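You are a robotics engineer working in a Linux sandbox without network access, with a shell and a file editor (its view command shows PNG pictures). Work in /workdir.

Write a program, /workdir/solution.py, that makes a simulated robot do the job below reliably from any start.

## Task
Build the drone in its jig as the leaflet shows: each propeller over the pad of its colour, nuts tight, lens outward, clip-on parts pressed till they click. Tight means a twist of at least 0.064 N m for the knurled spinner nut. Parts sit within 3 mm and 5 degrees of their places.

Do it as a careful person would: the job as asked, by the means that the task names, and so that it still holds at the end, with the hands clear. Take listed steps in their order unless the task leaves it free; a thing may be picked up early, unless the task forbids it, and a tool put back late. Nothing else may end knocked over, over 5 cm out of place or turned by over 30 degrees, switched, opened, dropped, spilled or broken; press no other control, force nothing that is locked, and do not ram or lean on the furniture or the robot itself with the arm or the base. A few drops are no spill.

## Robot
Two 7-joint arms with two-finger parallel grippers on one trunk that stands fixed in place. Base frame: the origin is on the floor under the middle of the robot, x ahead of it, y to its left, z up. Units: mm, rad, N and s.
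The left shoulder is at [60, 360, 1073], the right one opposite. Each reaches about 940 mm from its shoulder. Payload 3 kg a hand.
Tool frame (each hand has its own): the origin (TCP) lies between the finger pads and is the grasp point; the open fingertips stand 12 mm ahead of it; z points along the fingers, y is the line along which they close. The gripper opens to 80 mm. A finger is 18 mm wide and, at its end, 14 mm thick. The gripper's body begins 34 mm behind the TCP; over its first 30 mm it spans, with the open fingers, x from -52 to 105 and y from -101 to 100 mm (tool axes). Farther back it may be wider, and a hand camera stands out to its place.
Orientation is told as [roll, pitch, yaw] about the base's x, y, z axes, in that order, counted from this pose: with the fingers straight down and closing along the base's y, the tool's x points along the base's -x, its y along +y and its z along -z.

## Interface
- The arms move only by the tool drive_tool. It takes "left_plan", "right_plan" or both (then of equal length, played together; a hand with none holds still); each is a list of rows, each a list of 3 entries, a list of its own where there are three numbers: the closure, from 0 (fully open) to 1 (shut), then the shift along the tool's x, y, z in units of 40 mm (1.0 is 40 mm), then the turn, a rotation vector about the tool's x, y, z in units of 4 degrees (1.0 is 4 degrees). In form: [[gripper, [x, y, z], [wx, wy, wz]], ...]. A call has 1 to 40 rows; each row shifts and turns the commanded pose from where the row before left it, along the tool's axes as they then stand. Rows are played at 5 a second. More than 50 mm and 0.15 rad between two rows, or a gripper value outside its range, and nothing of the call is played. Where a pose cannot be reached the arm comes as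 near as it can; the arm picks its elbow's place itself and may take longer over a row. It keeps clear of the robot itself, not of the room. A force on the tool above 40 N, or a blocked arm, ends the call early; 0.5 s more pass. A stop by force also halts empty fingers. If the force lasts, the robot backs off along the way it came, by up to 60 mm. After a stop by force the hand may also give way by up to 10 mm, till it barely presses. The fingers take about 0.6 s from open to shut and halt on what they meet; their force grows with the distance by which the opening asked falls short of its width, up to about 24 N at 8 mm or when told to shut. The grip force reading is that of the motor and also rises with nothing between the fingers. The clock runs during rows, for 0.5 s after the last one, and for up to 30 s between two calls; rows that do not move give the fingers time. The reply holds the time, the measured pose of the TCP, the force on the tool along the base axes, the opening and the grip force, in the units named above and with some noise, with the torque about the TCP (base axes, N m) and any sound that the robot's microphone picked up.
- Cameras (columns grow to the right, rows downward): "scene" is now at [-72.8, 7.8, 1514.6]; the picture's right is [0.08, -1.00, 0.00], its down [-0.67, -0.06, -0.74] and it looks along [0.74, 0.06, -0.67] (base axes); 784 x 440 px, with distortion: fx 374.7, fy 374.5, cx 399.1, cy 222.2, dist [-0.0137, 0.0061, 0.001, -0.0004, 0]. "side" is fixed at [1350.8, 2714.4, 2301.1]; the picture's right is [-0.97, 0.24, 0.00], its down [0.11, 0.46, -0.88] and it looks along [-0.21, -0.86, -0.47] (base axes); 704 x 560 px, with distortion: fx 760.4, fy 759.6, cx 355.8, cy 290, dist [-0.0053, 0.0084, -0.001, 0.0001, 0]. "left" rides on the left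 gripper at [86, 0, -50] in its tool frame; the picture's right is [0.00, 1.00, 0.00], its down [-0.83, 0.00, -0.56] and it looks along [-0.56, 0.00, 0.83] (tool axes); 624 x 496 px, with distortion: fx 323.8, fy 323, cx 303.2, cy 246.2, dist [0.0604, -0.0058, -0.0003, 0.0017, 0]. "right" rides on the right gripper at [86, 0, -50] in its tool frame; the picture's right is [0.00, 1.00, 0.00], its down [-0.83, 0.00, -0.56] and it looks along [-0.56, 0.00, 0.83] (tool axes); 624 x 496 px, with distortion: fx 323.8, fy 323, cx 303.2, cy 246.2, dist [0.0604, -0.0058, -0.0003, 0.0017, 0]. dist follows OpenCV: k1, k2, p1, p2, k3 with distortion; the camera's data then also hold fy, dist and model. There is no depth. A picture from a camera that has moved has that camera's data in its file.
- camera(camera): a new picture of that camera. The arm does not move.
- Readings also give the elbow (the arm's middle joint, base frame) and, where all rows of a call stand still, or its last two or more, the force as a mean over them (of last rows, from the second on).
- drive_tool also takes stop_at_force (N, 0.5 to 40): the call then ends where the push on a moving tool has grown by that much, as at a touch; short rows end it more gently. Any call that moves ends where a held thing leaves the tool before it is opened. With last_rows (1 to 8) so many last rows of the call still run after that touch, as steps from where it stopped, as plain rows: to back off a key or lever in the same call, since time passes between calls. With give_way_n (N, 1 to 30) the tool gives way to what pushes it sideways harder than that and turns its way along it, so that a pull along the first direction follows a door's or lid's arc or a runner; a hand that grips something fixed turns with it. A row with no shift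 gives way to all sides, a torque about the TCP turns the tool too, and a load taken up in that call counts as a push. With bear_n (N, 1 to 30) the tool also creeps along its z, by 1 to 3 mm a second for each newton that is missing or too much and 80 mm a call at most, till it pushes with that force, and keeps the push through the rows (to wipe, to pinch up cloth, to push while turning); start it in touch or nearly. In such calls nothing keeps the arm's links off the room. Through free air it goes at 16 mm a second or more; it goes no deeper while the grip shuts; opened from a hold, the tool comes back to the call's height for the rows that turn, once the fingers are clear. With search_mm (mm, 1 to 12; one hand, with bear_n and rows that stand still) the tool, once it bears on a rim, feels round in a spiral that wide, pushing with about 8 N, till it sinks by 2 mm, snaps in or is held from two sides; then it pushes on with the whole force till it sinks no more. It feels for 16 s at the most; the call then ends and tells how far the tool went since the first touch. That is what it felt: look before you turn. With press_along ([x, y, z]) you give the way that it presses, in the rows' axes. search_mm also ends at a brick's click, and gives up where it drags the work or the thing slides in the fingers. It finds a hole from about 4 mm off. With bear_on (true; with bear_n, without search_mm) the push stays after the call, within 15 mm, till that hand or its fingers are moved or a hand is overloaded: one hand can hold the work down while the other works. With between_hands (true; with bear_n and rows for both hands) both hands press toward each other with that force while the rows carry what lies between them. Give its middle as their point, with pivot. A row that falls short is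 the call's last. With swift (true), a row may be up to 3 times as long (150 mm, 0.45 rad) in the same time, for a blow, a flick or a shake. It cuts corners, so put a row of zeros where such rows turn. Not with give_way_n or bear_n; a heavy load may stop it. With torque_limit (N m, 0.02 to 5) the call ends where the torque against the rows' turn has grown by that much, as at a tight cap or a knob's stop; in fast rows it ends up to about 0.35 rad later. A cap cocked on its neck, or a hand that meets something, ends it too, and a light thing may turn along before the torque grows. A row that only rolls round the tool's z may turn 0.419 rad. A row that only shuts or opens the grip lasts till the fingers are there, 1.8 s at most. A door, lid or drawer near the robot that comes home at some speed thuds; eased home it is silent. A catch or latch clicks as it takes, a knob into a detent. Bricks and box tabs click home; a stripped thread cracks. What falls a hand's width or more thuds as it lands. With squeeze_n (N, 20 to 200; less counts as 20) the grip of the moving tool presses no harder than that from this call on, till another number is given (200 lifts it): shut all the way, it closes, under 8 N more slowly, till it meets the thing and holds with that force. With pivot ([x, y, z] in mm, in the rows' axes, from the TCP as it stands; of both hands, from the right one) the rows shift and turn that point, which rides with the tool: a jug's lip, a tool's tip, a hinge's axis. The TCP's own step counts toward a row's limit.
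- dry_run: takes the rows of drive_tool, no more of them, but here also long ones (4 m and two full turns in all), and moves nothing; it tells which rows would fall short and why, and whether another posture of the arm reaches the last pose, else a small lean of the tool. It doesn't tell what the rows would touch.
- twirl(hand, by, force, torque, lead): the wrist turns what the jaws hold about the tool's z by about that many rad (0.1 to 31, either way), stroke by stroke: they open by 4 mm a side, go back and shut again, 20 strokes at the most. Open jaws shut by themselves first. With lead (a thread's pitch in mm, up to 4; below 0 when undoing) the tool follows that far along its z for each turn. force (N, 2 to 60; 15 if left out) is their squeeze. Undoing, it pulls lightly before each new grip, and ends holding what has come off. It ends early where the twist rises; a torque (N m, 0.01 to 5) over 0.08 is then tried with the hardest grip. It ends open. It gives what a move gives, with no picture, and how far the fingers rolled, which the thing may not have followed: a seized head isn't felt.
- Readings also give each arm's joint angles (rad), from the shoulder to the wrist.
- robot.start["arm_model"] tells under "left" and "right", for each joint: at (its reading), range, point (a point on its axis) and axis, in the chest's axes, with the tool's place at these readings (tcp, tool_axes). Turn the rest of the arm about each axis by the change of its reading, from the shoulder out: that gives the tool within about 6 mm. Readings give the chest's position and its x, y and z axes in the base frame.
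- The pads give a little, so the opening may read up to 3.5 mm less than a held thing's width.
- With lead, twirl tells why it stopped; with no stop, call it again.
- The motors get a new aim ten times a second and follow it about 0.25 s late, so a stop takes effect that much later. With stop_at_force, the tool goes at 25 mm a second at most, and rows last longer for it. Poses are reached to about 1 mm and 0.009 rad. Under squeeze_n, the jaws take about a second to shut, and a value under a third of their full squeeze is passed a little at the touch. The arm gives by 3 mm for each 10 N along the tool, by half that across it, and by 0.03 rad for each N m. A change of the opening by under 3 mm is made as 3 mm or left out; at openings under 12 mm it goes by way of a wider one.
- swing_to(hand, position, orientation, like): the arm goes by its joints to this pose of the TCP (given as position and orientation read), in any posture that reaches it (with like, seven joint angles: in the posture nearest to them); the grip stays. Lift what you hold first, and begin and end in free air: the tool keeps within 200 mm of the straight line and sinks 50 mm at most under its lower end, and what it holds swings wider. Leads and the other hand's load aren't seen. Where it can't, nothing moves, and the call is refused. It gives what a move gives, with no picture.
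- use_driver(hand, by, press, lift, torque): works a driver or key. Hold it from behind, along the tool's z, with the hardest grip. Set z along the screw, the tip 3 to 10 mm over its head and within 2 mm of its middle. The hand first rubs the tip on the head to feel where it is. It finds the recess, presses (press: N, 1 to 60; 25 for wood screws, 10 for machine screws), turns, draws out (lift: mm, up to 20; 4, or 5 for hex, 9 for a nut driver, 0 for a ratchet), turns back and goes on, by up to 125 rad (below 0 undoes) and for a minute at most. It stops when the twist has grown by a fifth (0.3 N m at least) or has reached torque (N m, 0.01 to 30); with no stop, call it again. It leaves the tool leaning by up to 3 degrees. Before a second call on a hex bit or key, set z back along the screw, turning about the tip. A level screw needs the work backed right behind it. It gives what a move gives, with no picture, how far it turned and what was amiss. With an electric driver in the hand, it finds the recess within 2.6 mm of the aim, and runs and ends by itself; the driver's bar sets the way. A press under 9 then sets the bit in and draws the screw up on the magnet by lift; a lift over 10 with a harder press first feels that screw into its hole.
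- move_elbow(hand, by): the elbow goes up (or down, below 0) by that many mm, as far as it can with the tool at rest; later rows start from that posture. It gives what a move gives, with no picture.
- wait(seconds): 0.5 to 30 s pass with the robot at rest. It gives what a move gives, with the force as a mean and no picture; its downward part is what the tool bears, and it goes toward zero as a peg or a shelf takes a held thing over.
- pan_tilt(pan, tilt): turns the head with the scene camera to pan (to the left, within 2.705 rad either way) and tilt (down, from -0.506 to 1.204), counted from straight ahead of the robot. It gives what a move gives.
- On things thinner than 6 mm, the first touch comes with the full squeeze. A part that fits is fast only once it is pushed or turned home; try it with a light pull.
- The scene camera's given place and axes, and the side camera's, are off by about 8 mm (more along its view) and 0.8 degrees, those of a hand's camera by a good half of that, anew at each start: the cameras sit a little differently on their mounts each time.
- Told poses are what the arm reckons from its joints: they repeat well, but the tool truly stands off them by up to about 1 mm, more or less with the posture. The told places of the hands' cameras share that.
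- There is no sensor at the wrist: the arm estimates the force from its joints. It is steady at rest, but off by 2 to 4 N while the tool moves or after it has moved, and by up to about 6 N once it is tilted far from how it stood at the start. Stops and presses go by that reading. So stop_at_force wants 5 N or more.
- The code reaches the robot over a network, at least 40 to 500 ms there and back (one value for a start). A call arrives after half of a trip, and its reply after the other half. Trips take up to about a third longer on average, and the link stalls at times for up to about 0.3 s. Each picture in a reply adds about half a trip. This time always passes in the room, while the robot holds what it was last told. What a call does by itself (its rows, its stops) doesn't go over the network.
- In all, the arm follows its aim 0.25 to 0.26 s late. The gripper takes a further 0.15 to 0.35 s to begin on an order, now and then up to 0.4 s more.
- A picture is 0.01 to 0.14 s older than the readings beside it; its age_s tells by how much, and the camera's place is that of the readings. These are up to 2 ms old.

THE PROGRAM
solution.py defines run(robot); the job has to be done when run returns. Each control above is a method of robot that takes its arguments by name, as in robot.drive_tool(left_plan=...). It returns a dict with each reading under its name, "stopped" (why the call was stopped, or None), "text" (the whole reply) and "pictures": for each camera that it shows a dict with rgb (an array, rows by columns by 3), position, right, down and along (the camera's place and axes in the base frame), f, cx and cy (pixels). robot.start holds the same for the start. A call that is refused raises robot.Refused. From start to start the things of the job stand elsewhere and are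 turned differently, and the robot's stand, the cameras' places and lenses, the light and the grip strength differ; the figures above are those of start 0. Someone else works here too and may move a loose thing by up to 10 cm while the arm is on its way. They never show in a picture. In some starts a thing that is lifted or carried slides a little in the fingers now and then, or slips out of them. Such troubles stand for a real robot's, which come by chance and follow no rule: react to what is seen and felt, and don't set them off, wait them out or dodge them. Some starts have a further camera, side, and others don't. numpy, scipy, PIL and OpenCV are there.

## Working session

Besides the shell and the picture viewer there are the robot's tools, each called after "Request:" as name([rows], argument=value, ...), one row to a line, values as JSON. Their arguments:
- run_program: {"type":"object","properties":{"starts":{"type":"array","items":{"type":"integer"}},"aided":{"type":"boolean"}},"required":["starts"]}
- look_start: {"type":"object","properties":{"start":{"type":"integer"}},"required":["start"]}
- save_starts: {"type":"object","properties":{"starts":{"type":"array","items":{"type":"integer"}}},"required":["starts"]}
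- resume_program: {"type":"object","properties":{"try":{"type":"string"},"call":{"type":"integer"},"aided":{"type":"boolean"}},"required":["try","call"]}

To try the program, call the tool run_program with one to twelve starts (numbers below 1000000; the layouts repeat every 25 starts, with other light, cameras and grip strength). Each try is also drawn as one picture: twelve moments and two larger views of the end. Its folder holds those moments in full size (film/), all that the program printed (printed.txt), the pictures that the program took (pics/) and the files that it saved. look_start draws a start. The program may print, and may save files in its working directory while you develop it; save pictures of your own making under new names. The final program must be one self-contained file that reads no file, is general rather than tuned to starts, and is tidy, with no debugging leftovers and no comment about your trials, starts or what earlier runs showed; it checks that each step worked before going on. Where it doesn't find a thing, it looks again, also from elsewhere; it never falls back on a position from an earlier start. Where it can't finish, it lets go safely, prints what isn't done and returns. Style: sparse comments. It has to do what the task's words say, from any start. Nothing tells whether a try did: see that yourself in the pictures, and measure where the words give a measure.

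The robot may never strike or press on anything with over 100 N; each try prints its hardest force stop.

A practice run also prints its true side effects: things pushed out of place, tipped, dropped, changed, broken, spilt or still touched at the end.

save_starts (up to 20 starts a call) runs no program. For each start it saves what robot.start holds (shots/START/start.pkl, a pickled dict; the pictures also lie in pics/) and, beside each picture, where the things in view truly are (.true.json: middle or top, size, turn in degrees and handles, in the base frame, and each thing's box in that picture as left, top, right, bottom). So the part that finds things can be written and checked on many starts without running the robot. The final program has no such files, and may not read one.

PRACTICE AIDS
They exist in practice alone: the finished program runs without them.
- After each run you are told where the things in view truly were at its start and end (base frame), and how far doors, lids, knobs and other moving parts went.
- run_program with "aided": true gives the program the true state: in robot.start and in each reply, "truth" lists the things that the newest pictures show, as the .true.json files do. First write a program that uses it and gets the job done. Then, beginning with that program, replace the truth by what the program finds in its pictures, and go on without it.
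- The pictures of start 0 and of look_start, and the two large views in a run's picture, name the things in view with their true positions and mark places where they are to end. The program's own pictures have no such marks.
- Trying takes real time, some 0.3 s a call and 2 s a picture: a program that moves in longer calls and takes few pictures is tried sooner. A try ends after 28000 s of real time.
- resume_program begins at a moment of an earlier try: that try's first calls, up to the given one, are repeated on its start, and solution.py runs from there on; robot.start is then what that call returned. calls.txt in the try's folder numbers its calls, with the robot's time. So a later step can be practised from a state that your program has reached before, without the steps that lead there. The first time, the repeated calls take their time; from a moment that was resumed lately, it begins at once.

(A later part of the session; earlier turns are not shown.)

```bash
cd /workdir && ls && wc -l src/*.py && cat dev/mk.sh
```

```text
__pycache__
dev
old
pics
runs
shots
solution.py
src
start0
v
  220 src/a_head.py
  223 src/b_models.py
  282 src/c_vision.py
  180 src/d_arm.py
  197 src/e_plan.py
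  284 src/f_bench.py
  383 src/g_job.py
 1769 total
#!/bin/bash
# mk.sh: debug build; mk.sh final: clean build
cd /workdir; if [ "$1" = final ]; then cat src/*.py > solution.py; else cat src/*.py dev/debug.py $1 > solution.py; fi; python3 -m py_compile solution.py
```

```bash
cd /workdir && cat src/a_head.py src/b_models.py
```

```text
"""Builds the drone in its jig as the leaflet shows.

Things are found by fitting their known shapes to the hand cameras' pictures. The far half of the
jig is out of reach of an upright hand, so parts are taken and set with the hand leaning outward.
Units: mm, N, s, and degrees unless a name says otherwise.
"""
import contextlib
import copy
import itertools
from collections import Counter
from dataclasses import dataclass, replace
from operator import attrgetter

import cv2
import numpy as np
from scipy.spatial.distance import cdist
from scipy.spatial.transform import Rotation

X, Y, Z = np.eye(3)


# ---------------------------------------------------------------- poses (4 x 4 matrices)

def rigid(position=(0, 0, 0), axes=np.eye(3)):
    pose = np.eye(4)
    pose[:3, :3], pose[:3, 3] = axes, position
    return pose


def shift(x=0.0, y=0.0, z=0.0):
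    return rigid((x, y, z))


def turn(x=0.0, y=0.0, z=0.0):
    return rigid(axes=Rotation.from_rotvec([x, y, z], degrees=True).as_matrix())


def raised(pose, height):
    return shift(z=height) @ pose


def levelled(pose):
    return shift(*pose[:3, 3]) @ turn(z=yaw_of(pose))


def nudge(six):
    return shift(*six[:3]) @ turn(*six[3:])


def nudge_about(pose, six):
    """The pose shifted along, and turned in place about, the base's axes."""
    return rigid(pose[:3, 3] + six[:3], turn(*six[3:])[:3, :3] @ pose[:3, :3])


def inv(pose):
    return rigid(-pose[:3, :3].T @ pose[:3, 3], pose[:3, :3].T)


def apply(pose, points):
    return np.asarray(points) @ pose[:3, :3].T + pose[:3, 3]


def unit(v):
    return v / np.maximum(np.linalg.norm(v, axis=-1, keepdims=True), 1e-9)


def dot(a, b):
    return (a * b).sum(-1)


def wrap(angle, period=360.0):
    return np.add(angle, period / 2) % period - period / 2


def yaw_of(pose):
    return np.degrees(np.arctan2(pose[1, 0] - pose[0, 1], pose[0, 0] + pose[1, 1]))


def tilt_of(pose):
    return np.degrees(np.arccos(np.clip(pose[2, 2], -1, 1)))


def turn_between(a, b):
    return Rotation.from_matrix(a[:3, :3].T @ b[:3, :3]).as_rotvec(degrees=True)


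def distance(a, b):
    return np.linalg.norm(a[:3, 3] - b[:3, 3])


# ---------------------------------------------------------------- shapes

def loft(colour, outlines, heights, pose=np.eye(4)):
    """A convex solid through outlines at these heights."""
    return colour, [apply(pose, np.c_[ring, np.full(len(ring), z)]) for ring, z in zip(outlines, heights)]


def prism(colour, outline, z0, z1, pose=np.eye(4)):
    return loft(colour, [outline, outline], [z0, z1], pose)


def rectangle(x0, x1, y0, y1):
    return np.array([[x0, y0], [x1, y0], [x1, y1], [x0, y1]], float)


def box(colour, length, width, z0, z1, at=(0, 0), pose=np.eye(4)):
    return prism(colour, rectangle(-length / 2, length / 2, -width / 2, width / 2) + at, z0, z1, pose)


def turned(colour, profile, at=(0, 0), pose=np.eye(4)):
    """A round solid from its (radius, height) pairs."""
    radii, heights = np.transpose(profile)
    angles = np.linspace(0, 2 * np.pi, 20 if radii.max() > 4 else 12, endpoint=False)
    return loft(colour, [r * np.c_[np.cos(angles), np.sin(angles)] + at for r in radii], heights, pose)


def rod(colour, radius, z0, z1, at=(0, 0), pose=np.eye(4)):
    return turned(colour, [(radius, z0), (radius, z1)], at, pose)


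class Shape:
    """Convex solids, with points along their edges and spots on the faces that have the key colour."""

    def __init__(self, solids, key="", spacing=1.5):
        self.made_of, self.spacing = solids, spacing
        self.colours = np.array([colour for colour, _ in solids])
        self.corners = np.vstack([np.vstack(rings) for _, rings in solids])
        normals, offsets, faces, edges, spots, self.solids, self.hulls = [], [], [], [], [], [], []
        first = 0
        for index, (colour, rings) in enumerate(solids):
            n, bands, base = len(rings[0]), len(rings) - 1, len(normals)
            middle = np.vstack(rings).mean(0)
            sides = [np.array([a[i - 1], a[i], b[i], b[i - 1]]) for a, b in zip(rings, rings[1:]) for i in range(n)]
            for face in sides + [rings[0], rings[-1]]:
                centre = face.mean(0)
                area = np.cross(face - centre, np.roll(face, -1, 0) - centre).sum(0)
                normal = unit(area) * np.sign(area @ (centre - middle))
                if colour == key:
                    spots += [(*p, np.linalg.norm(area) / len(face)) for p in (face + centre) / 2]
                normals.append(normal)
                offsets.append(normal @ centre)
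                faces.append((*centre, np.linalg.norm(area)))
            for k in range(bands + 1):
                for i in range(n):
                    corner, side = first + k * n, base + k * n
                    below = side - n + i if k else base + bands * n
                    above = side + i if k < bands else base + bands * n + 1
                    edges.append((corner + (i - 1) % n, corner + i, below, above, index))
                    if k < bands:
                        edges.append((corner + i, corner + n + i, side + i, side + (i + 1) % n, index))
            radius = np.linalg.norm(np.vstack(rings) - middle, axis=1).max()
            self.solids.append((slice(base, len(normals)), middle, radius))
            self.hulls.append(np.vstack(rings))
            first += (bands + 1) * n
        self.normals, self.offsets = np.array(normals), np.array(offsets)
        self.middle = (self.corners.min(0) + self.corners.max(0)) / 2
        self.radius = np.linalg.norm(self.corners - self.middle, axis=1).max()
        spots = np.reshape(spots, (-1, 4))
        covered = np.cumsum(spots[:, 3])
        self.key = key
        self.key_spots = spots[np.searchsorted(covered, np.linspace(0.01, 0.99, 48) * covered[-1]), :3] if key else spots[:, :3]
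        joined = (cdist(faces, faces) < 1e-6).sum(1) > 1
        edges = np.array([edge for edge in edges if not joined[list(edge[2:4])].any()])
        length = np.linalg.norm(self.corners[edges[:, 1]] - self.corners[edges[:, 0]], axis=1)
        counts = np.maximum(np.round(length / spacing), length > 0.5).astype(int)
        self.edges = np.repeat(edges, counts, axis=0)
        self.along = np.concatenate([(np.arange(n) + 0.5) / max(n, 1) for n in counts])[:, None]
        start, end = self.corners[self.edges[:, 0]], self.corners[self.edges[:, 1]]
        self.points, self.tangents = start + self.along * (end - start), unit(end - start)

    def moved(self, pose):
        return Shape([(colour, [apply(pose, ring) for ring in rings]) for colour, rings in self.made_of], self.key, self.spacing)

    def lowest(self, pose):
        return apply(pose, self.corners)[:, 2].min()

    def highest(self, pose):
        return apply(pose, self.corners)[:, 2].max()

    def cast(self, eye, rays):
        """Distance along each ray to the first solid, and that solid's colour."""
        depth, colour = np.full(len(rays), np.inf), np.full(len(rays), "", dtype=self.colours.dtype)
        gaps = self.offsets - self.normals @ eye
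        for (faces, middle, radius), own in zip(self.solids, self.colours):
            to = middle - eye
            near = np.flatnonzero(to @ to - (rays @ to) ** 2 < radius ** 2)
            if len(near):
                slope = rays[near] @ self.normals[faces].T
                t = gaps[faces] / np.where(abs(slope) < 1e-9, 1e-9, slope)
                enter = np.where(slope < 0, t, 0).max(1)
                hit = (enter < np.where(slope >= 0, t, np.inf).min(1)) & (enter < depth[near])
                depth[near[hit]], colour[near[hit]] = enter[hit], own
        return depth, colour

    def outline(self, eye, others=()):
        """Indices of the edge points that show from eye, and how many would without the other bodies."""
        front = self.normals @ eye > self.offsets
        a, b = self.edges[:, 2], self.edges[:, 3]
        rim = front[a] != front[b]
        crease = front[a] & front[b] & ((self.normals[a] * self.normals[b]).sum(1) < 0.6)
        index = np.flatnonzero(rim | crease)
        sight = self.points[index] - eye
        outward = unit(np.cross(sight, self.tangents[index]))
        outward *= np.sign(((self.normals[a] + self.normals[b])[index] * outward).sum(1))[:, None]
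        rays, own = unit(sight + 0.4 * outward * rim[index, None]), np.linalg.norm(sight, axis=1)
        depth, colour = self.cast(eye, rays)
        seam = rim[index] & (colour == self.colours[self.edges[index, 4]]) & (depth < own + 2)
        bare = (depth > own - 1.2) & ~seam
        return index[bare & (cast_all(others, eye, rays) > own - 1.2)], bare.sum()


def cast_all(bodies, eye, rays):
    """Distance along each ray to the first of the bodies, which are (shape, pose) pairs."""
    depth = np.full(len(rays), np.inf)
    for shape, pose in bodies:
        to = apply(pose, shape.middle) - eye
        near = np.flatnonzero(to @ to - (rays @ to) ** 2 < shape.radius ** 2)
        if len(near):
            depth[near] = np.minimum(depth[near], shape.cast(apply(inv(pose), eye), rays[near] @ pose[:3, :3])[0])
    return depth


# ---------------------------------------------------------------- the kit (z up from each part's foot)

PADS = {"far left": ((84.6, 94.6), "teal"), "far right": ((84.6, -94.6), "orange"),
        "near right": ((-84.6, -94.6), "teal"), "near left": ((-84.6, 94.6), "orange")}
STACK_X, CAMERA_X, BATTERY_X, ANTENNA_X, POST_PITCH = -15.9, -65.7, 49.8, 96.7, 15.2
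TABLE, MAT, JIG_TOP = -39.3, -33.6, -32.0
TABLE_FRONT, TABLE_SIDE = -237, 410
LEAFLET_WIDTH, LEAFLET_LEAN = 412, turn(y=25)
NUT_LEAD = 0.8


def walls(length, width, thickness, height, x):
    return ([box("grey", thickness, width, 0, height, (x + s * (length - thickness) / 2, 0)) for s in (1, -1)]
            + [box("grey", length, thickness, 0, height, (x, s * (width - thickness) / 2)) for s in (1, -1)])


def bore(radius, z, at=(0, 0)):
    return rod("hole", radius, z, z + 0.05, at)


def frame_shape():
    """The drone's frame: z = 0 is the top of its plate, the nose points along -x."""
    solids = [prism("black", rectangle(-81.5, 105.3, -26.75, 26.75), -3.5, 0), rod("brass", 3, 0, 7.9, (ANTENNA_X, 0))]
    for (x, y), colour in PADS.values():
        outward = turn(z=np.degrees(np.arctan2(y, x)))
        solids += [prism("black", rectangle(32, np.hypot(x, y) - 16.5, -6.85, 6.85), -4.1, -0.4, outward),
                   rod(colour, 17.4, -5.2, 0.2, (x, y)),
                   turned("steel", [(2.4, 0.2), (2.4, 33.6), (1.5, 36.2)], (x, y)),
                   rod("brass", 1.45, 0, 22.5, (STACK_X + POST_PITCH * np.sign(x), POST_PITCH * np.sign(y)))]
    return Shape(solids + walls(67.9, 41, 2.6, 8.4, BATTERY_X) + walls(26, 26, 2.8, 5.5, CAMERA_X), spacing=2)


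def jig_shape():
    cups = [box("white", 20, 20, JIG_TOP, -16, at) for at in itertools.product((55, -55), (62, -62))]
    tabs = [box("steel", 34, 34, TABLE, -28, (0, y)) for y in (101, -101)]
    return Shape([box("white", 158, 178, TABLE, JIG_TOP)] + cups + tabs, spacing=20)


def board_shape(colour):
    solids = [box(colour, 37.9, 37.9, 3.3, 4.8), box("black", 10.2, 10.2, 4.8, 5.6)]
    for side in range(4):
        corner = apply(turn(z=90 * side), (POST_PITCH, POST_PITCH, 0))[:2]
        solids += [rod("grommet", 4.1, 0, 7.8, corner), bore(1.75, 7.8, corner),
                   box("white", 4.1, 14, 4.8, 7.1, (16.9, 0), turn(z=90 * side))]
    return Shape(solids, colour)


def camera_shape():
    lens = rod("black", 5.8, 9.2, 18.5, pose=shift(z=13.4) @ turn(y=-90))
    return Shape([box("blue", 18.4, 18.4, 0, 20.5), lens], "blue")


def canopy_shape():
    foot = rectangle(-23.6, 23.6, -23.6, 23.6)
    hollow = box("hole", 41, 41, -0.4, 0)
    return Shape([loft("white", [foot, foot, 0.71 * foot], [0, 24.5, 33]), rod("black", 2.9, 33, 37.5), hollow], "white")


def battery_shape():
    foot, top = rectangle(-29.95, 29.95, -16.6, 16.6), rectangle(-28.9, 28.9, -15.55, 15.55)
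    band = [rectangle(20.6, 29.97, -16.62, 16.62), rectangle(20.6, 28.9, -15.55, 15.55)]
    bands = [loft("black", band, [26.25, 27.33], turn(z=end)) for end in (0, 180)]
    return Shape([loft("yellow", [foot, foot, top], [0, 26.25, 27.3]), bore(6.8, 27.3)] + bands, "yellow")


def propeller_shape(colour, hand):
    stations = [(6, 3.6, 2.85), (18, 7.6, 3.4), (36, 8.6, 2.6), (54.6, 6.1, 1.35), (63.3, 2.0, 0.45)]
    rings = [np.array([(x * half, y, 5.2 - hand * x * rise + z) for x, z in rectangle(-1, 1, -0.4, 0.4)])
             for y, half, rise in stations]
    blades = [(colour, [apply(side, inner), apply(side, outer)])
              for side in (turn(), turn(z=180)) for inner, outer in zip(rings, rings[1:])]
    return Shape([rod(colour, 7, 0, 9.5), bore(2.9, 9.5)] + blades, colour)


def nut_shape():
    cone = turned("steel", [(7.75, 12.1), (6.85, 15), (5.1, 18), (2.1, 21)])
    return Shape([rod("steel", 7.85, 0, 12.1), cone, rod("tip", 2.1, 21, 21.05), bore(2.6, -0.05)], "steel", 1.0)


def motor_shape():
    return Shape([rod("black", 13.5, 0, 4), rod("red", 13.65, 4, 18.8), bore(2.75, 18.8)], "red")


def antenna_shape():
    return Shape([rod("brass", 5.9, 0, 12.8), bore(3.4, 12.8), rod("black", 2.4, 12.8, 50), rod("red", 7.85, 50, 65.7)], "red")


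def finger_shape(opening):
    tip = np.array([(8.65, -5.2), (8.65, 9.7), (6, 12), (-6, 12), (-8.65, 9.7), (-8.65, -5.2)])
    sideways = np.eye(4)[[0, 2, 1, 3]]
    solids = []
    for side in (1, -1):
        pose = np.diag([1, side, 1, 1]) @ shift(y=opening / 2)
        solids += [prism("pad", tip, 0, 9.35, pose @ sideways), prism("white", tip, 9.35, 14.1, pose @ sideways),
                   loft("white", [rectangle(-9.5, 9.5, 18.5, 27), rectangle(-8.65, 8.65, 8.1, 15.4)], [-23, -5.2], pose),
                   prism("white", rectangle(-10.5, 10.5, 12, 28), -38, -23, pose)]
    return Shape(solids)


ROUND = tuple(range(0, 360, 10))
TILTS, STEEP_TILTS = (0, 8, 15, 21, 27, 32, 37, 41, 45), (-30, -24, -19, -14, 0, 10, 20, 30, 38, 45, 50, 58)


@dataclass(eq=False)
class Grip:
    """A way to hold a part: floors are heights of the fingers' lowest corner over its foot, sides are the
    directions that the hand may lean toward, and backs move the fingers against that direction."""
    width: float
    opening: float
    floors: tuple
    sides: tuple = ROUND
    backs: tuple = (0,)
    tilts: tuple = TILTS
    cost: float = 0


@dataclass(eq=False)
class Part:
    """period: the turn after which it looks the same (0 if round); proud: the most that a light push leaves it
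    over its seat; pin: its foot's height over the mat, if it comes on a pin; falls: the ways that it may
    fall over; rest: for a fallen part, the pose of the upright one in its axes."""
    kind: str
    shape: Shape
    period: float
    grips: list
    clicks: bool = False
    proud: float = 3
    pin: float = None
    falls: tuple = ()
    rest: np.ndarray = None

    def rough_grips(self):
        """Grips that are only good enough to get the upright part out of a tight spot."""
        first = self.grips[0]
        floors = np.linspace(first.floors[0], min(self.shape.highest(np.eye(4)) - 4, first.floors[-1] + 6), 3)
        return grips_all_round(self.shape, floors, 20) if self.rest is None else []

    def fallen(self, tip, side):
        """The part tipped over toward x, with the place to grip it over the origin."""
        rest = turn(y=tip) @ turn(z=side) @ shift(z=-max(self.shape.middle[2], self.grips[0].floors[0] + 4))
        rest = raised(rest, -self.shape.lowest(rest))
        shape = self.shape.moved(rest)
        floors = np.unique(np.maximum(shape.middle[2] - [12, 8, 5, 0], 1.5).round(1))
        return Part(self.kind, shape, 360, grips_all_round(shape, floors, 0), rest=rest)

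    def tippings(self):
        """Turns that bring the fallen part upright, or from its head onto its side, and a cost for each.
        A turn may stop short where the part drops the rest of the way."""
        upright, tip = PARTS[self.kind], tilt_of(self.rest)
        goals = [turn(y=-tip) @ self.rest]
        if tip > 135:
            goals = [turn(y=90) @ turn(z=side + spin) for tip, side in upright.falls if tip == 90
                     for spin in range(0, 360, upright.period or 45)]
        for goal, short in itertools.product(goals, (0, 10, 20, 26)):
            corners = (upright.shape.corners - upright.shape.middle) @ (turn(y=1.35 * short) @ goal)[:3, :3].T
            if not short or corners[corners[:, 2].argmin(), 0] > 0:
                yield turn(y=short) @ goal @ inv(self.rest), 0.3 * short


def grips_all_round(shape, floors, cost):
    grips = []
    for side, back in itertools.product(np.arange(0, 360, 22.5), (0, 20, 40)):
        along, across, _ = apply(shift(back) @ turn(z=-side), shape.points[shape.points[:, 2] > floors[0]]).T
        between = across[abs(along) < 9]
        if along.min() < -4 and len(between) and abs(between.min() + between.max()) < 6:
            opening = 2 * abs(across[abs(along) < 12]).max() + 12
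            if opening < 80:
                grips.append(Grip(np.ptp(between), opening, floors, (side,), (back,), STEEP_TILTS, cost + 25 * (side % 180 > 0)))
    return grips


FRAME, JIG = frame_shape(), jig_shape()
PINS = {0: Shape([rod("steel", 2, 0, 7)]), 7.8: Shape([rod("steel", 5, 0, 7.8), rod("steel", 2, 7.8, 15)])}
LEAFLET = Shape([box("white", 4, LEAFLET_WIDTH + 20, 0, 295, pose=LEAFLET_LEAN)], spacing=20)
SQUARE, LENGTHWISE = (0, 90, 180, 270), (0, 180)
SIDEWAYS, UPSIDE_DOWN = (90, 0), (180, 0)
BOARD_GRIPS = [Grip(38, 52, (2,), SQUARE)]
HUB_GRIPS = [Grip(14, 32, (2,), (90, 270)), Grip(14, 44, (2,), (68, 112, 248, 292), cost=2),
             Grip(14, 54, (2,), (45, 135, 225, 315), cost=4)]
PARTS = {part.kind: part for part in [
    Part("power board", board_shape("purple"), 90, BOARD_GRIPS),
    Part("flight board", board_shape("green"), 90, BOARD_GRIPS),
    Part("nose camera", camera_shape(), 360, [Grip(18.5, 36, (8.5,), LENGTHWISE)], True, 3.5,
         falls=(SIDEWAYS, (90, 90), (90, 270), UPSIDE_DOWN)),
    Part("canopy", canopy_shape(), 90, [Grip(47, 60, (10, 14), SQUARE), Grip(5.8, 24, (33.5,), cost=8)], True, 4,
         falls=(SIDEWAYS, (156, 0))),
    Part("battery", battery_shape(), 180, [Grip(33.5, 48, (11, 15, 19), LENGTHWISE, (0, 10, 20))], True, 7,
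         falls=((90, 90), SIDEWAYS, UPSIDE_DOWN)),
    Part("motor", motor_shape(), 0, [Grip(27.3, 42, (4, 9))], pin=0, falls=(SIDEWAYS, UPSIDE_DOWN)),
    Part("orange propeller", propeller_shape("orange", 1), 180, HUB_GRIPS, pin=7.8, falls=((45, 0),)),
    Part("teal propeller", propeller_shape("teal", -1), 180, HUB_GRIPS, pin=7.8, falls=((45, 0),)),
    Part("nut", nut_shape(), 0, [Grip(15.7, 28, (2.5,))], False, 7.2, 0, (SIDEWAYS,)),
    Part("puck", Shape([rod("black", 12.9, 0, 11.8)], "black"), 0, [Grip(25.8, 40, (2.5,))], True, 3.3, 0, (SIDEWAYS,)),
    Part("antenna", antenna_shape(), 0, [Grip(15.7, 32, (48,))], True, 5, 0, (SIDEWAYS,)),
]}
FALLEN = {kind: [part.fallen(*fall) for fall in part.falls] for kind, part in PARTS.items()}


@dataclass(eq=False)
class Step:
    """seat: the part's place in the frame's axes; entry: how far over it the part meets its guides."""
    name: str
    kind: str
    seat: np.ndarray
    entry: float
    spins: bool = False


MOTORS = [Step(f"{pad} motor", "motor", shift(*at, 0.2), 36, True) for pad, (at, _) in PADS.items()]
PROPELLERS = [Step(f"{pad} propeller", f"{colour} propeller", shift(*at, 19), 17.2, True) for pad, (at, colour) in PADS.items()]
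NUTS = [Step(f"{pad} nut", "nut", shift(*at, 28.5), 7.7, True) for pad, (at, _) in PADS.items()]
STEPS = [
    Step("power board", "power board", shift(STACK_X), 22.5),
    Step("flight board", "flight board", shift(STACK_X, 0, 8), 14.5),
    Step("nose camera", "nose camera", shift(CAMERA_X), 5.5),
    Step("canopy", "canopy", shift(STACK_X), 23),
    Step("battery", "battery", shift(BATTERY_X, 0, 0.6), 8.4),
    *MOTORS, *PROPELLERS, *NUTS,
    Step("antenna", "antenna", shift(ANTENNA_X), 7.9, True),
    Step("puck", "puck", shift(STACK_X, 0, 33), 4.5, True),
]
```

```bash
cd /workdir && cat src/c_vision.py
```

```text
# ---------------------------------------------------------------- pictures

TOLD_CAMERA = rigid((86, 0, -50), np.array([[0, -0.8274, -0.5617], [1, 0, 0], [0, -0.5617, 0.8274]]))

# hue, how far it may be off, range of saturation, range of brightness
COLOURS = {"orange": (26, 14, 0.42, 2, 0.25, 2), "teal": (185, 17, 0.42, 2, 0.2, 2), "yellow": (52, 14, 0.38, 2, 0.35, 2),
           "red": (0, 16, 0.45, 2, 0.12, 2), "blue": (220, 20, 0.42, 2, 0.15, 2), "purple": (268, 32, 0.16, 2, 0.15, 2),
           "green": (105, 45, 0.22, 2, 0.12, 2), "white": (0, 999, -1, 0.22, 0.55, 2), "black": (0, 999, -1, 0.45, -1, 0.36),
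           "steel": (0, 999, -1, 0.26, 0.2, 2)}


class View:
    """A hand camera's picture, with the tool's pose and the opening it was taken at."""

    def __init__(self, picture, tool, opening, mount):
        self.tool, self.camera = tool, tool @ mount
        self.fingers = finger_shape(opening), self.tool
        self.focal = np.array([picture["f"], picture.get("fy", picture["f"])])
        self.centre = np.array([picture["cx"], picture["cy"]])
        self.dist = np.array(picture.get("dist", np.zeros(5)), float)
        self.rgb = picture["rgb"][:, :, :3].astype(np.float32)
        self.size = np.array(self.rgb.shape[1::-1])
        self.smooth = cv2.GaussianBlur(self.rgb, (0, 0), 0.6)
        self.maps = {}

    def remounted(self, mount):
        view = copy.copy(self)
        view.camera = self.tool @ mount
        return view

    def structure(self, blur):
        """Products of the colour gradients (xx, xy, yy) at each pixel, with soft shadows filtered out."""
        if blur not in self.maps:
            fine, coarse = (cv2.GaussianBlur(self.rgb, (0, 0), width) for width in (blur, 2.5 * blur))
            gy, gx = np.gradient((fine - coarse) * blur, axis=(0, 1))
            self.maps[blur] = np.dstack([(a * b).sum(2) for a, b in ((gx, gx), (gx, gy), (gy, gy))])
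        return self.maps[blur]

    def likeness(self, colour):
        if colour not in self.maps:
            hue, off, s0, s1, v0, v1 = COLOURS[colour]
            h, s, v = cv2.split(cv2.cvtColor(self.smooth / 255, cv2.COLOR_RGB2HSV))
            margins = (off - abs(wrap(h - hue))) / 10, np.minimum(s - s0, s1 - s) / 0.12, np.minimum(v - v0, v1 - v) / 0.12
            self.maps[colour] = np.prod(np.clip(0.5 + np.array(margins), 0, 1), axis=0)
        return self.maps[colour]

    def project(self, points):
        local = apply(inv(self.camera), points)
        x, y = (np.clip(local[..., i] / np.maximum(local[..., 2], 1.0), -1.6, 1.6) for i in (0, 1))
        k1, k2, p1, p2, k3 = self.dist
        r2 = x * x + y * y
        radial = 1 + r2 * (k1 + r2 * (k2 + r2 * k3))
        bent = np.stack([x * radial + 2 * p1 * x * y + p2 * (r2 + 2 * x * x),
                         y * radial + p1 * (r2 + 2 * y * y) + 2 * p2 * x * y], -1)
        return bent * self.focal + self.centre

    def rays(self, pixels):
        flat = cv2.undistortPoints(((pixels - self.centre) / self.focal)[:, None], np.eye(3), self.dist)[:, 0]
        return unit(np.c_[flat, np.ones(len(flat))]) @ self.camera[:3, :3].T

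    def shows(self, pixels, margin=3):
        return ((pixels > margin) & (pixels < self.size - 1 - margin)).all(-1)

    def sees(self, points, others):
        """Which points lie in the picture with nothing in front of them."""
        sight = points - self.camera[:3, 3]
        free = cast_all([*others, self.fingers], self.camera[:3, 3], unit(sight)) > np.linalg.norm(sight, axis=1) - 0.3
        return free & self.shows(self.project(points))

    def outline(self, shape, pose, others, margin=3):
        """The shape's edge points that show, their directions, and the share of them that nothing hides."""
        back = inv(pose)
        index, whole = shape.outline(apply(back, self.camera[:3, 3]), [(s, back @ p) for s, p in [*others, self.fingers]])
        index = index[self.shows(self.project(apply(pose, shape.points[index])), margin)]
        return shape.points[index], shape.tangents[index], len(index) / max(whole, 1)


def sample(image, pixels):
    count = pixels.size // 2
    rows = np.zeros((count // 500 + 1, 500, 2), np.float32)
    rows.reshape(-1, 2)[:count] = pixels.reshape(-1, 2)
    values = cv2.remap(image, rows, None, cv2.INTER_LINEAR, borderMode=cv2.BORDER_REPLICATE)
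    return values.reshape(-1, *image.shape[2:])[:count].reshape(pixels.shape[:-1] + image.shape[2:])


class Match:
    """The picture's edges next to a shape's outline."""

    def __init__(self, view, shape, pose, others, reach):
        self.points, tangents, _ = view.outline(shape, pose, others, reach + 2)
        pixels = view.project(apply(pose, self.points))
        tangent = unit(view.project(apply(pose, self.points + 0.1 * tangents)) - pixels)
        self.normal = tangent[:, ::-1] * [-1, 1]
        self.found, self.weight = pixels, np.zeros(len(pixels))
        if len(pixels) == 0:
            return
        steps = np.arange(-reach - 1, reach + 1.01, 0.5)
        line = pixels[:, None] + steps[None, :, None] * self.normal[:, None]
        profile = sum(sample(view.smooth, line + s * tangent[:, None]) for s in (-1.2, 0, 1.2)) / 3
        slope = np.linalg.norm(profile[:, 2:] - profile[:, :-2], axis=2)
        low, mid, high = slope[:, :-2], slope[:, 1:-1], slope[:, 2:]
        steps = steps[2:-2]
        merit = np.sqrt(mid) * ((mid >= low) & (mid > high)) * np.exp(-0.7 * (steps / reach) ** 2)
        rows, best = np.arange(len(pixels)), merit.argmax(1)
        low, mid, high = low[rows, best], mid[rows, best], high[rows, best]
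        fine = np.clip(0.25 * (high - low) / np.maximum(2 * mid - low - high, 1e-3), -0.25, 0.25)
        self.found = pixels + (steps[best] + fine)[:, None] * self.normal
        self.weight = np.clip((mid - 4) / 14, 0, 1) * (merit[rows, best] > 0)

    def errors(self, view, pose):
        return ((view.project(apply(pose, self.points)) - self.found) * self.normal).sum(1)


def refine(scene, spread, reaches=(5, 3, 2), start=0):
    """Fits the numbers of scene(numbers) -> [(view, shape, pose, other bodies)], each expected at 0 with the given
    spread. Returns them and the share of the outlines that lies on the pictures' edges."""
    spread = np.asarray(spread, float)
    numbers = np.zeros(len(spread)) + start
    for reach in reaches:
        matches = [Match(*sight, reach) for sight in scene(numbers)]
        weight = np.concatenate([m.weight for m in matches])
        if len(weight) < 12:
            return numbers, 0.0

        def errors(values):
            return np.concatenate([m.errors(view, pose) for m, (view, _, pose, _) in zip(matches, scene(values))])

        error = errors(numbers)
        slopes = np.array([(errors(numbers + 0.01 * e) - error) / 0.01 for e in np.eye(len(spread))]).T
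        step = np.zeros(len(spread))
        for scale in np.geomspace(reach / 2, reach / 5, 6):
            w = 0.25 * weight / (1 + ((error + slopes @ step) / scale) ** 2) ** 2
            step = -np.linalg.solve((slopes.T * w) @ slopes + np.diag(spread ** -2),
                                    (slopes.T * w) @ error + numbers / spread ** 2)
        numbers = numbers + step
    return numbers, float(np.mean((abs(errors(numbers)) < 1.0) * (weight > 0.15)))


def grid(*axes):
    return np.stack(np.meshgrid(*axes, indexing="ij"), -1).reshape(-1, len(axes))


def span(half, step):
    count = int(np.ceil(half / step))
    return np.arange(-count, count + 1) * step


def sweep(view, shape, pose, others, offsets=np.zeros((1, 3)), blur=0.7, most=150):
    """How well outline and colour agree with the picture, with the shape shifted by each offset (base axes)."""
    points, tangents, shown = view.outline(shape, pose, others)
    if len(points) < 8 or shown < 0.15:
        return np.zeros(len(offsets))
    thin = slice(None, None, 1 + len(points) // most)
    points, ahead = apply(pose, points[thin]), apply(pose, points[thin] + 0.1 * tangents[thin])
    tx, ty = unit(view.project(ahead) - view.project(points)).T
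    xx, xy, yy = np.moveaxis(sample(view.structure(blur), view.project(points + offsets[:, None])), -1, 0)
    along = xx * tx * tx + 2 * xy * tx * ty + yy * ty * ty
    score = ((xx + yy - 2 * along) / (xx + yy + 1.5 * np.sqrt(xx + yy) + 0.2)).mean(1)
    spots = apply(pose, shape.key_spots)
    spots = spots[view.sees(spots, [*others, (shape, pose)])]
    if len(spots) > 2:
        score *= 0.2 + 0.8 * sample(view.likeness(shape.key), view.project(spots + offsets[:, None])).mean(1)
    return score


def locate(views, shape, poses, others, offsets, spread, blur=0.8):
    """The best of the poses, shifted by the best offset and refined, and its score; spread is in the base's axes."""
    scores = np.array([sum(sweep(view, shape, pose, others, offsets, blur) for view in views) for pose in poses])
    which, where = np.unravel_index(scores.argmax(), scores.shape)
    rough = shift(*offsets[where]) @ poses[which]
    numbers, share = refine(lambda numbers: [(view, shape, nudge_about(rough, numbers), others) for view in views], spread)
    pose = nudge_about(rough, numbers)
    return pose, np.sqrt(share) * np.mean([sweep(view, shape, pose, others) for view in views])


def search(view, shape, rests, places, others):
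    """Where the shape shows, lying in one of its rests on one of the places: [(score, pose)], best first."""
    height = np.mean([apply(rest, shape.key_spots)[:, 2].mean() for rest in rests])
    middles = places + height * Z
    hollow = 50 * (shape.key == "white")
    tinted = cv2.dilate(view.likeness(shape.key), np.ones((9 + hollow, 9 + hollow)))
    edged = cv2.dilate(view.structure(1.1)[..., ::2].sum(2), np.ones((31 + hollow // 2, 31 + hollow // 2)))
    pixels = view.project(middles)
    keep = np.flatnonzero(view.shows(pixels) & (sample(tinted, pixels) > 0.5) & (sample(edged, pixels) > 8))
    places = places[keep[view.sees(middles[keep], others)]]
    tiles, seeds = places // [50, 50, 20] @ [1e6, 1e3, 1], []
    for tile in np.unique(tiles):
        own = places[tiles == tile]
        middle = own.mean(0)
        for rest in rests:
            scores = sweep(view, shape, shift(*middle) @ rest, others, own - middle, 1.1, 80)
            seeds.append((scores.max(), shift(*own[scores.argmax()]) @ rest))
    found = []
    for _, seed in apart([s for s in seeds if s[0] > 0.2], shape, 12)[:8]:
        pose, score = locate([view], shape, [seed], others, grid(span(3, 0.75), span(3, 0.75), [0]), [2, 2, 1, 0.1, 0.1, 4])
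        found.append((score * min(1, 1.5 * view.outline(shape, pose, others)[2]), pose))
    return apart(found, shape, 12)


def apart(scored, shape, gap):
    """The best of (score, pose) pairs, less those within gap of a better one."""
    kept = []
    for score, pose in sorted(scored, key=lambda pair: -pair[0]):
        if all(np.linalg.norm(apply(pose, shape.middle) - apply(other, shape.middle)) > gap for _, other in kept):
            kept.append((score, pose))
    return kept


def blobs(view, colour):
    """Rays to the largest roundish patches of a colour."""
    _, _, stats, middles = cv2.connectedComponentsWithStats((view.likeness(colour) > 0.5).astype(np.uint8))
    width, height, area = stats[:, 2:].T
    keep = np.flatnonzero((area > 60) & (area > 0.4 * np.maximum(width, height) ** 2) & (width < view.size[0] / 3))
    keep = keep[np.argsort(-area[keep])][:6]
    return view.rays(middles[keep]) if len(keep) else np.zeros((0, 3))


def find_frame(view):
    """The frame's pose from three of its coloured pads, or None."""
    eye, rays, guesses = view.camera[:3, 3], {colour: blobs(view, colour) for colour in ("orange", "teal")}, []
    for pads in itertools.combinations(PADS.values(), 3):
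        model = np.array([complex(*at) for at, _ in pads])
        for three in itertools.product(*(rays[colour][rays[colour][:, 2] < -0.2] for _, colour in pads)):
            seen = np.array([complex(*(ray[:2] / -ray[2])) for ray in three])
            if seen.std() > 0.02:
                factor, origin = np.polyfit(seen, model, 1)
                miss, drop = abs(factor * seen + origin - model).max(), abs(factor)
                foot = -origin / factor * drop
                guesses.append((miss, shift(*eye) @ shift(foot.real, foot.imag, -drop) @ turn(z=-np.angle(factor, True))))
    fits = [locate([view], FRAME, [pose], [], grid(span(4, 2), span(4, 2), span(6, 3)), [3, 3, 5, 0.7, 0.7, 2], 1.6)
            for miss, pose in sorted(guesses, key=lambda pair: pair[0])[:8] if miss < 9]
    pose, score = max(fits, key=lambda pair: pair[1], default=(None, 0))
    return pose if score > 0.25 else None


def find_leaflet(views, frame):
    """The leaflet's pose behind the frame, from its white rim against what lies round it."""
    half = LEAFLET_WIDTH / 2
    rim = np.array([(y, 0, 0, 1) for y in np.arange(8 - half, half, 16)]
                   + [(s * half, z, -s, 0) for s in (1, -1) for z in np.arange(8, 130, 12)])
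    inner, outer = (apply(LEAFLET_LEAN, np.c_[np.zeros(len(rim)), rim[:, :2] + d * rim[:, 2:]]) for d in (5, -6))
    whites = []
    for view in views:
        white = cv2.GaussianBlur(view.rgb.min(2) / 255, (0, 0), 1.5)
        shape, tool = view.fingers
        for corners in np.split(view.project(apply(tool, shape.corners)), 2):
            cv2.fillConvexPoly(white, cv2.convexHull(corners.astype(np.int32)), np.nan)
        white[[0, -1]] = white[:, [0, -1]] = np.nan
        whites.append(white)
    places = apply(frame, grid(np.arange(90, 330, 4), span(320, 8), [TABLE]))
    best = []
    for yaw in yaw_of(frame) + span(24, 2):
        score = 0
        for view, white in zip(views, whites):
            a, b = (sample(white, view.project(places[:, None] + apply(turn(z=yaw), side))) for side in (inner, outer))
            score = score + np.nansum(np.clip(a - b, -0.25, 0.25), axis=1)
        best.append((score.max(), shift(*places[score.argmax()]) @ turn(z=yaw)))
    score, pose = max(best, key=lambda pair: pair[0])
    return pose if score > 4 else None


def fit_fingers(view):
    """The camera's mount, roughly, from where the fingers show."""
    shape, tool = view.fingers
    bare = view.remounted(TOLD_CAMERA)
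    bare.fingers = shape, shift(z=1e4)
    offsets = grid(span(13, 1.3), span(13, 1.3), span(28, 2)) @ bare.camera[:3, :3].T
    pose, _ = locate([bare], shape, [tool], [], offsets, [2, 2, 2, 0.1, 0.1, 0.1], 2.0)
    return inv(pose) @ bare.camera


def calibrate(views, mount, frame):
    """The camera's mount and the frame's pose that suit all views of the frame and the fingers."""
    def scene(numbers):
        placed = [view.remounted(mount @ nudge(numbers[:6])) for view in views]
        return ([(view, FRAME, nudge_about(frame, numbers[6:]), []) for view in placed]
                + [(view, *view.fingers, []) for view in placed[:2]])

    numbers, share = refine(scene, [3, 3, 3, 0.7, 0.7, 0.7, 5, 5, 5, 0.1, 0.1, 2], (9, 7, 5, 4, 3, 2, 2))
    return mount @ nudge(numbers[:6]), nudge_about(frame, numbers[6:]), share
```

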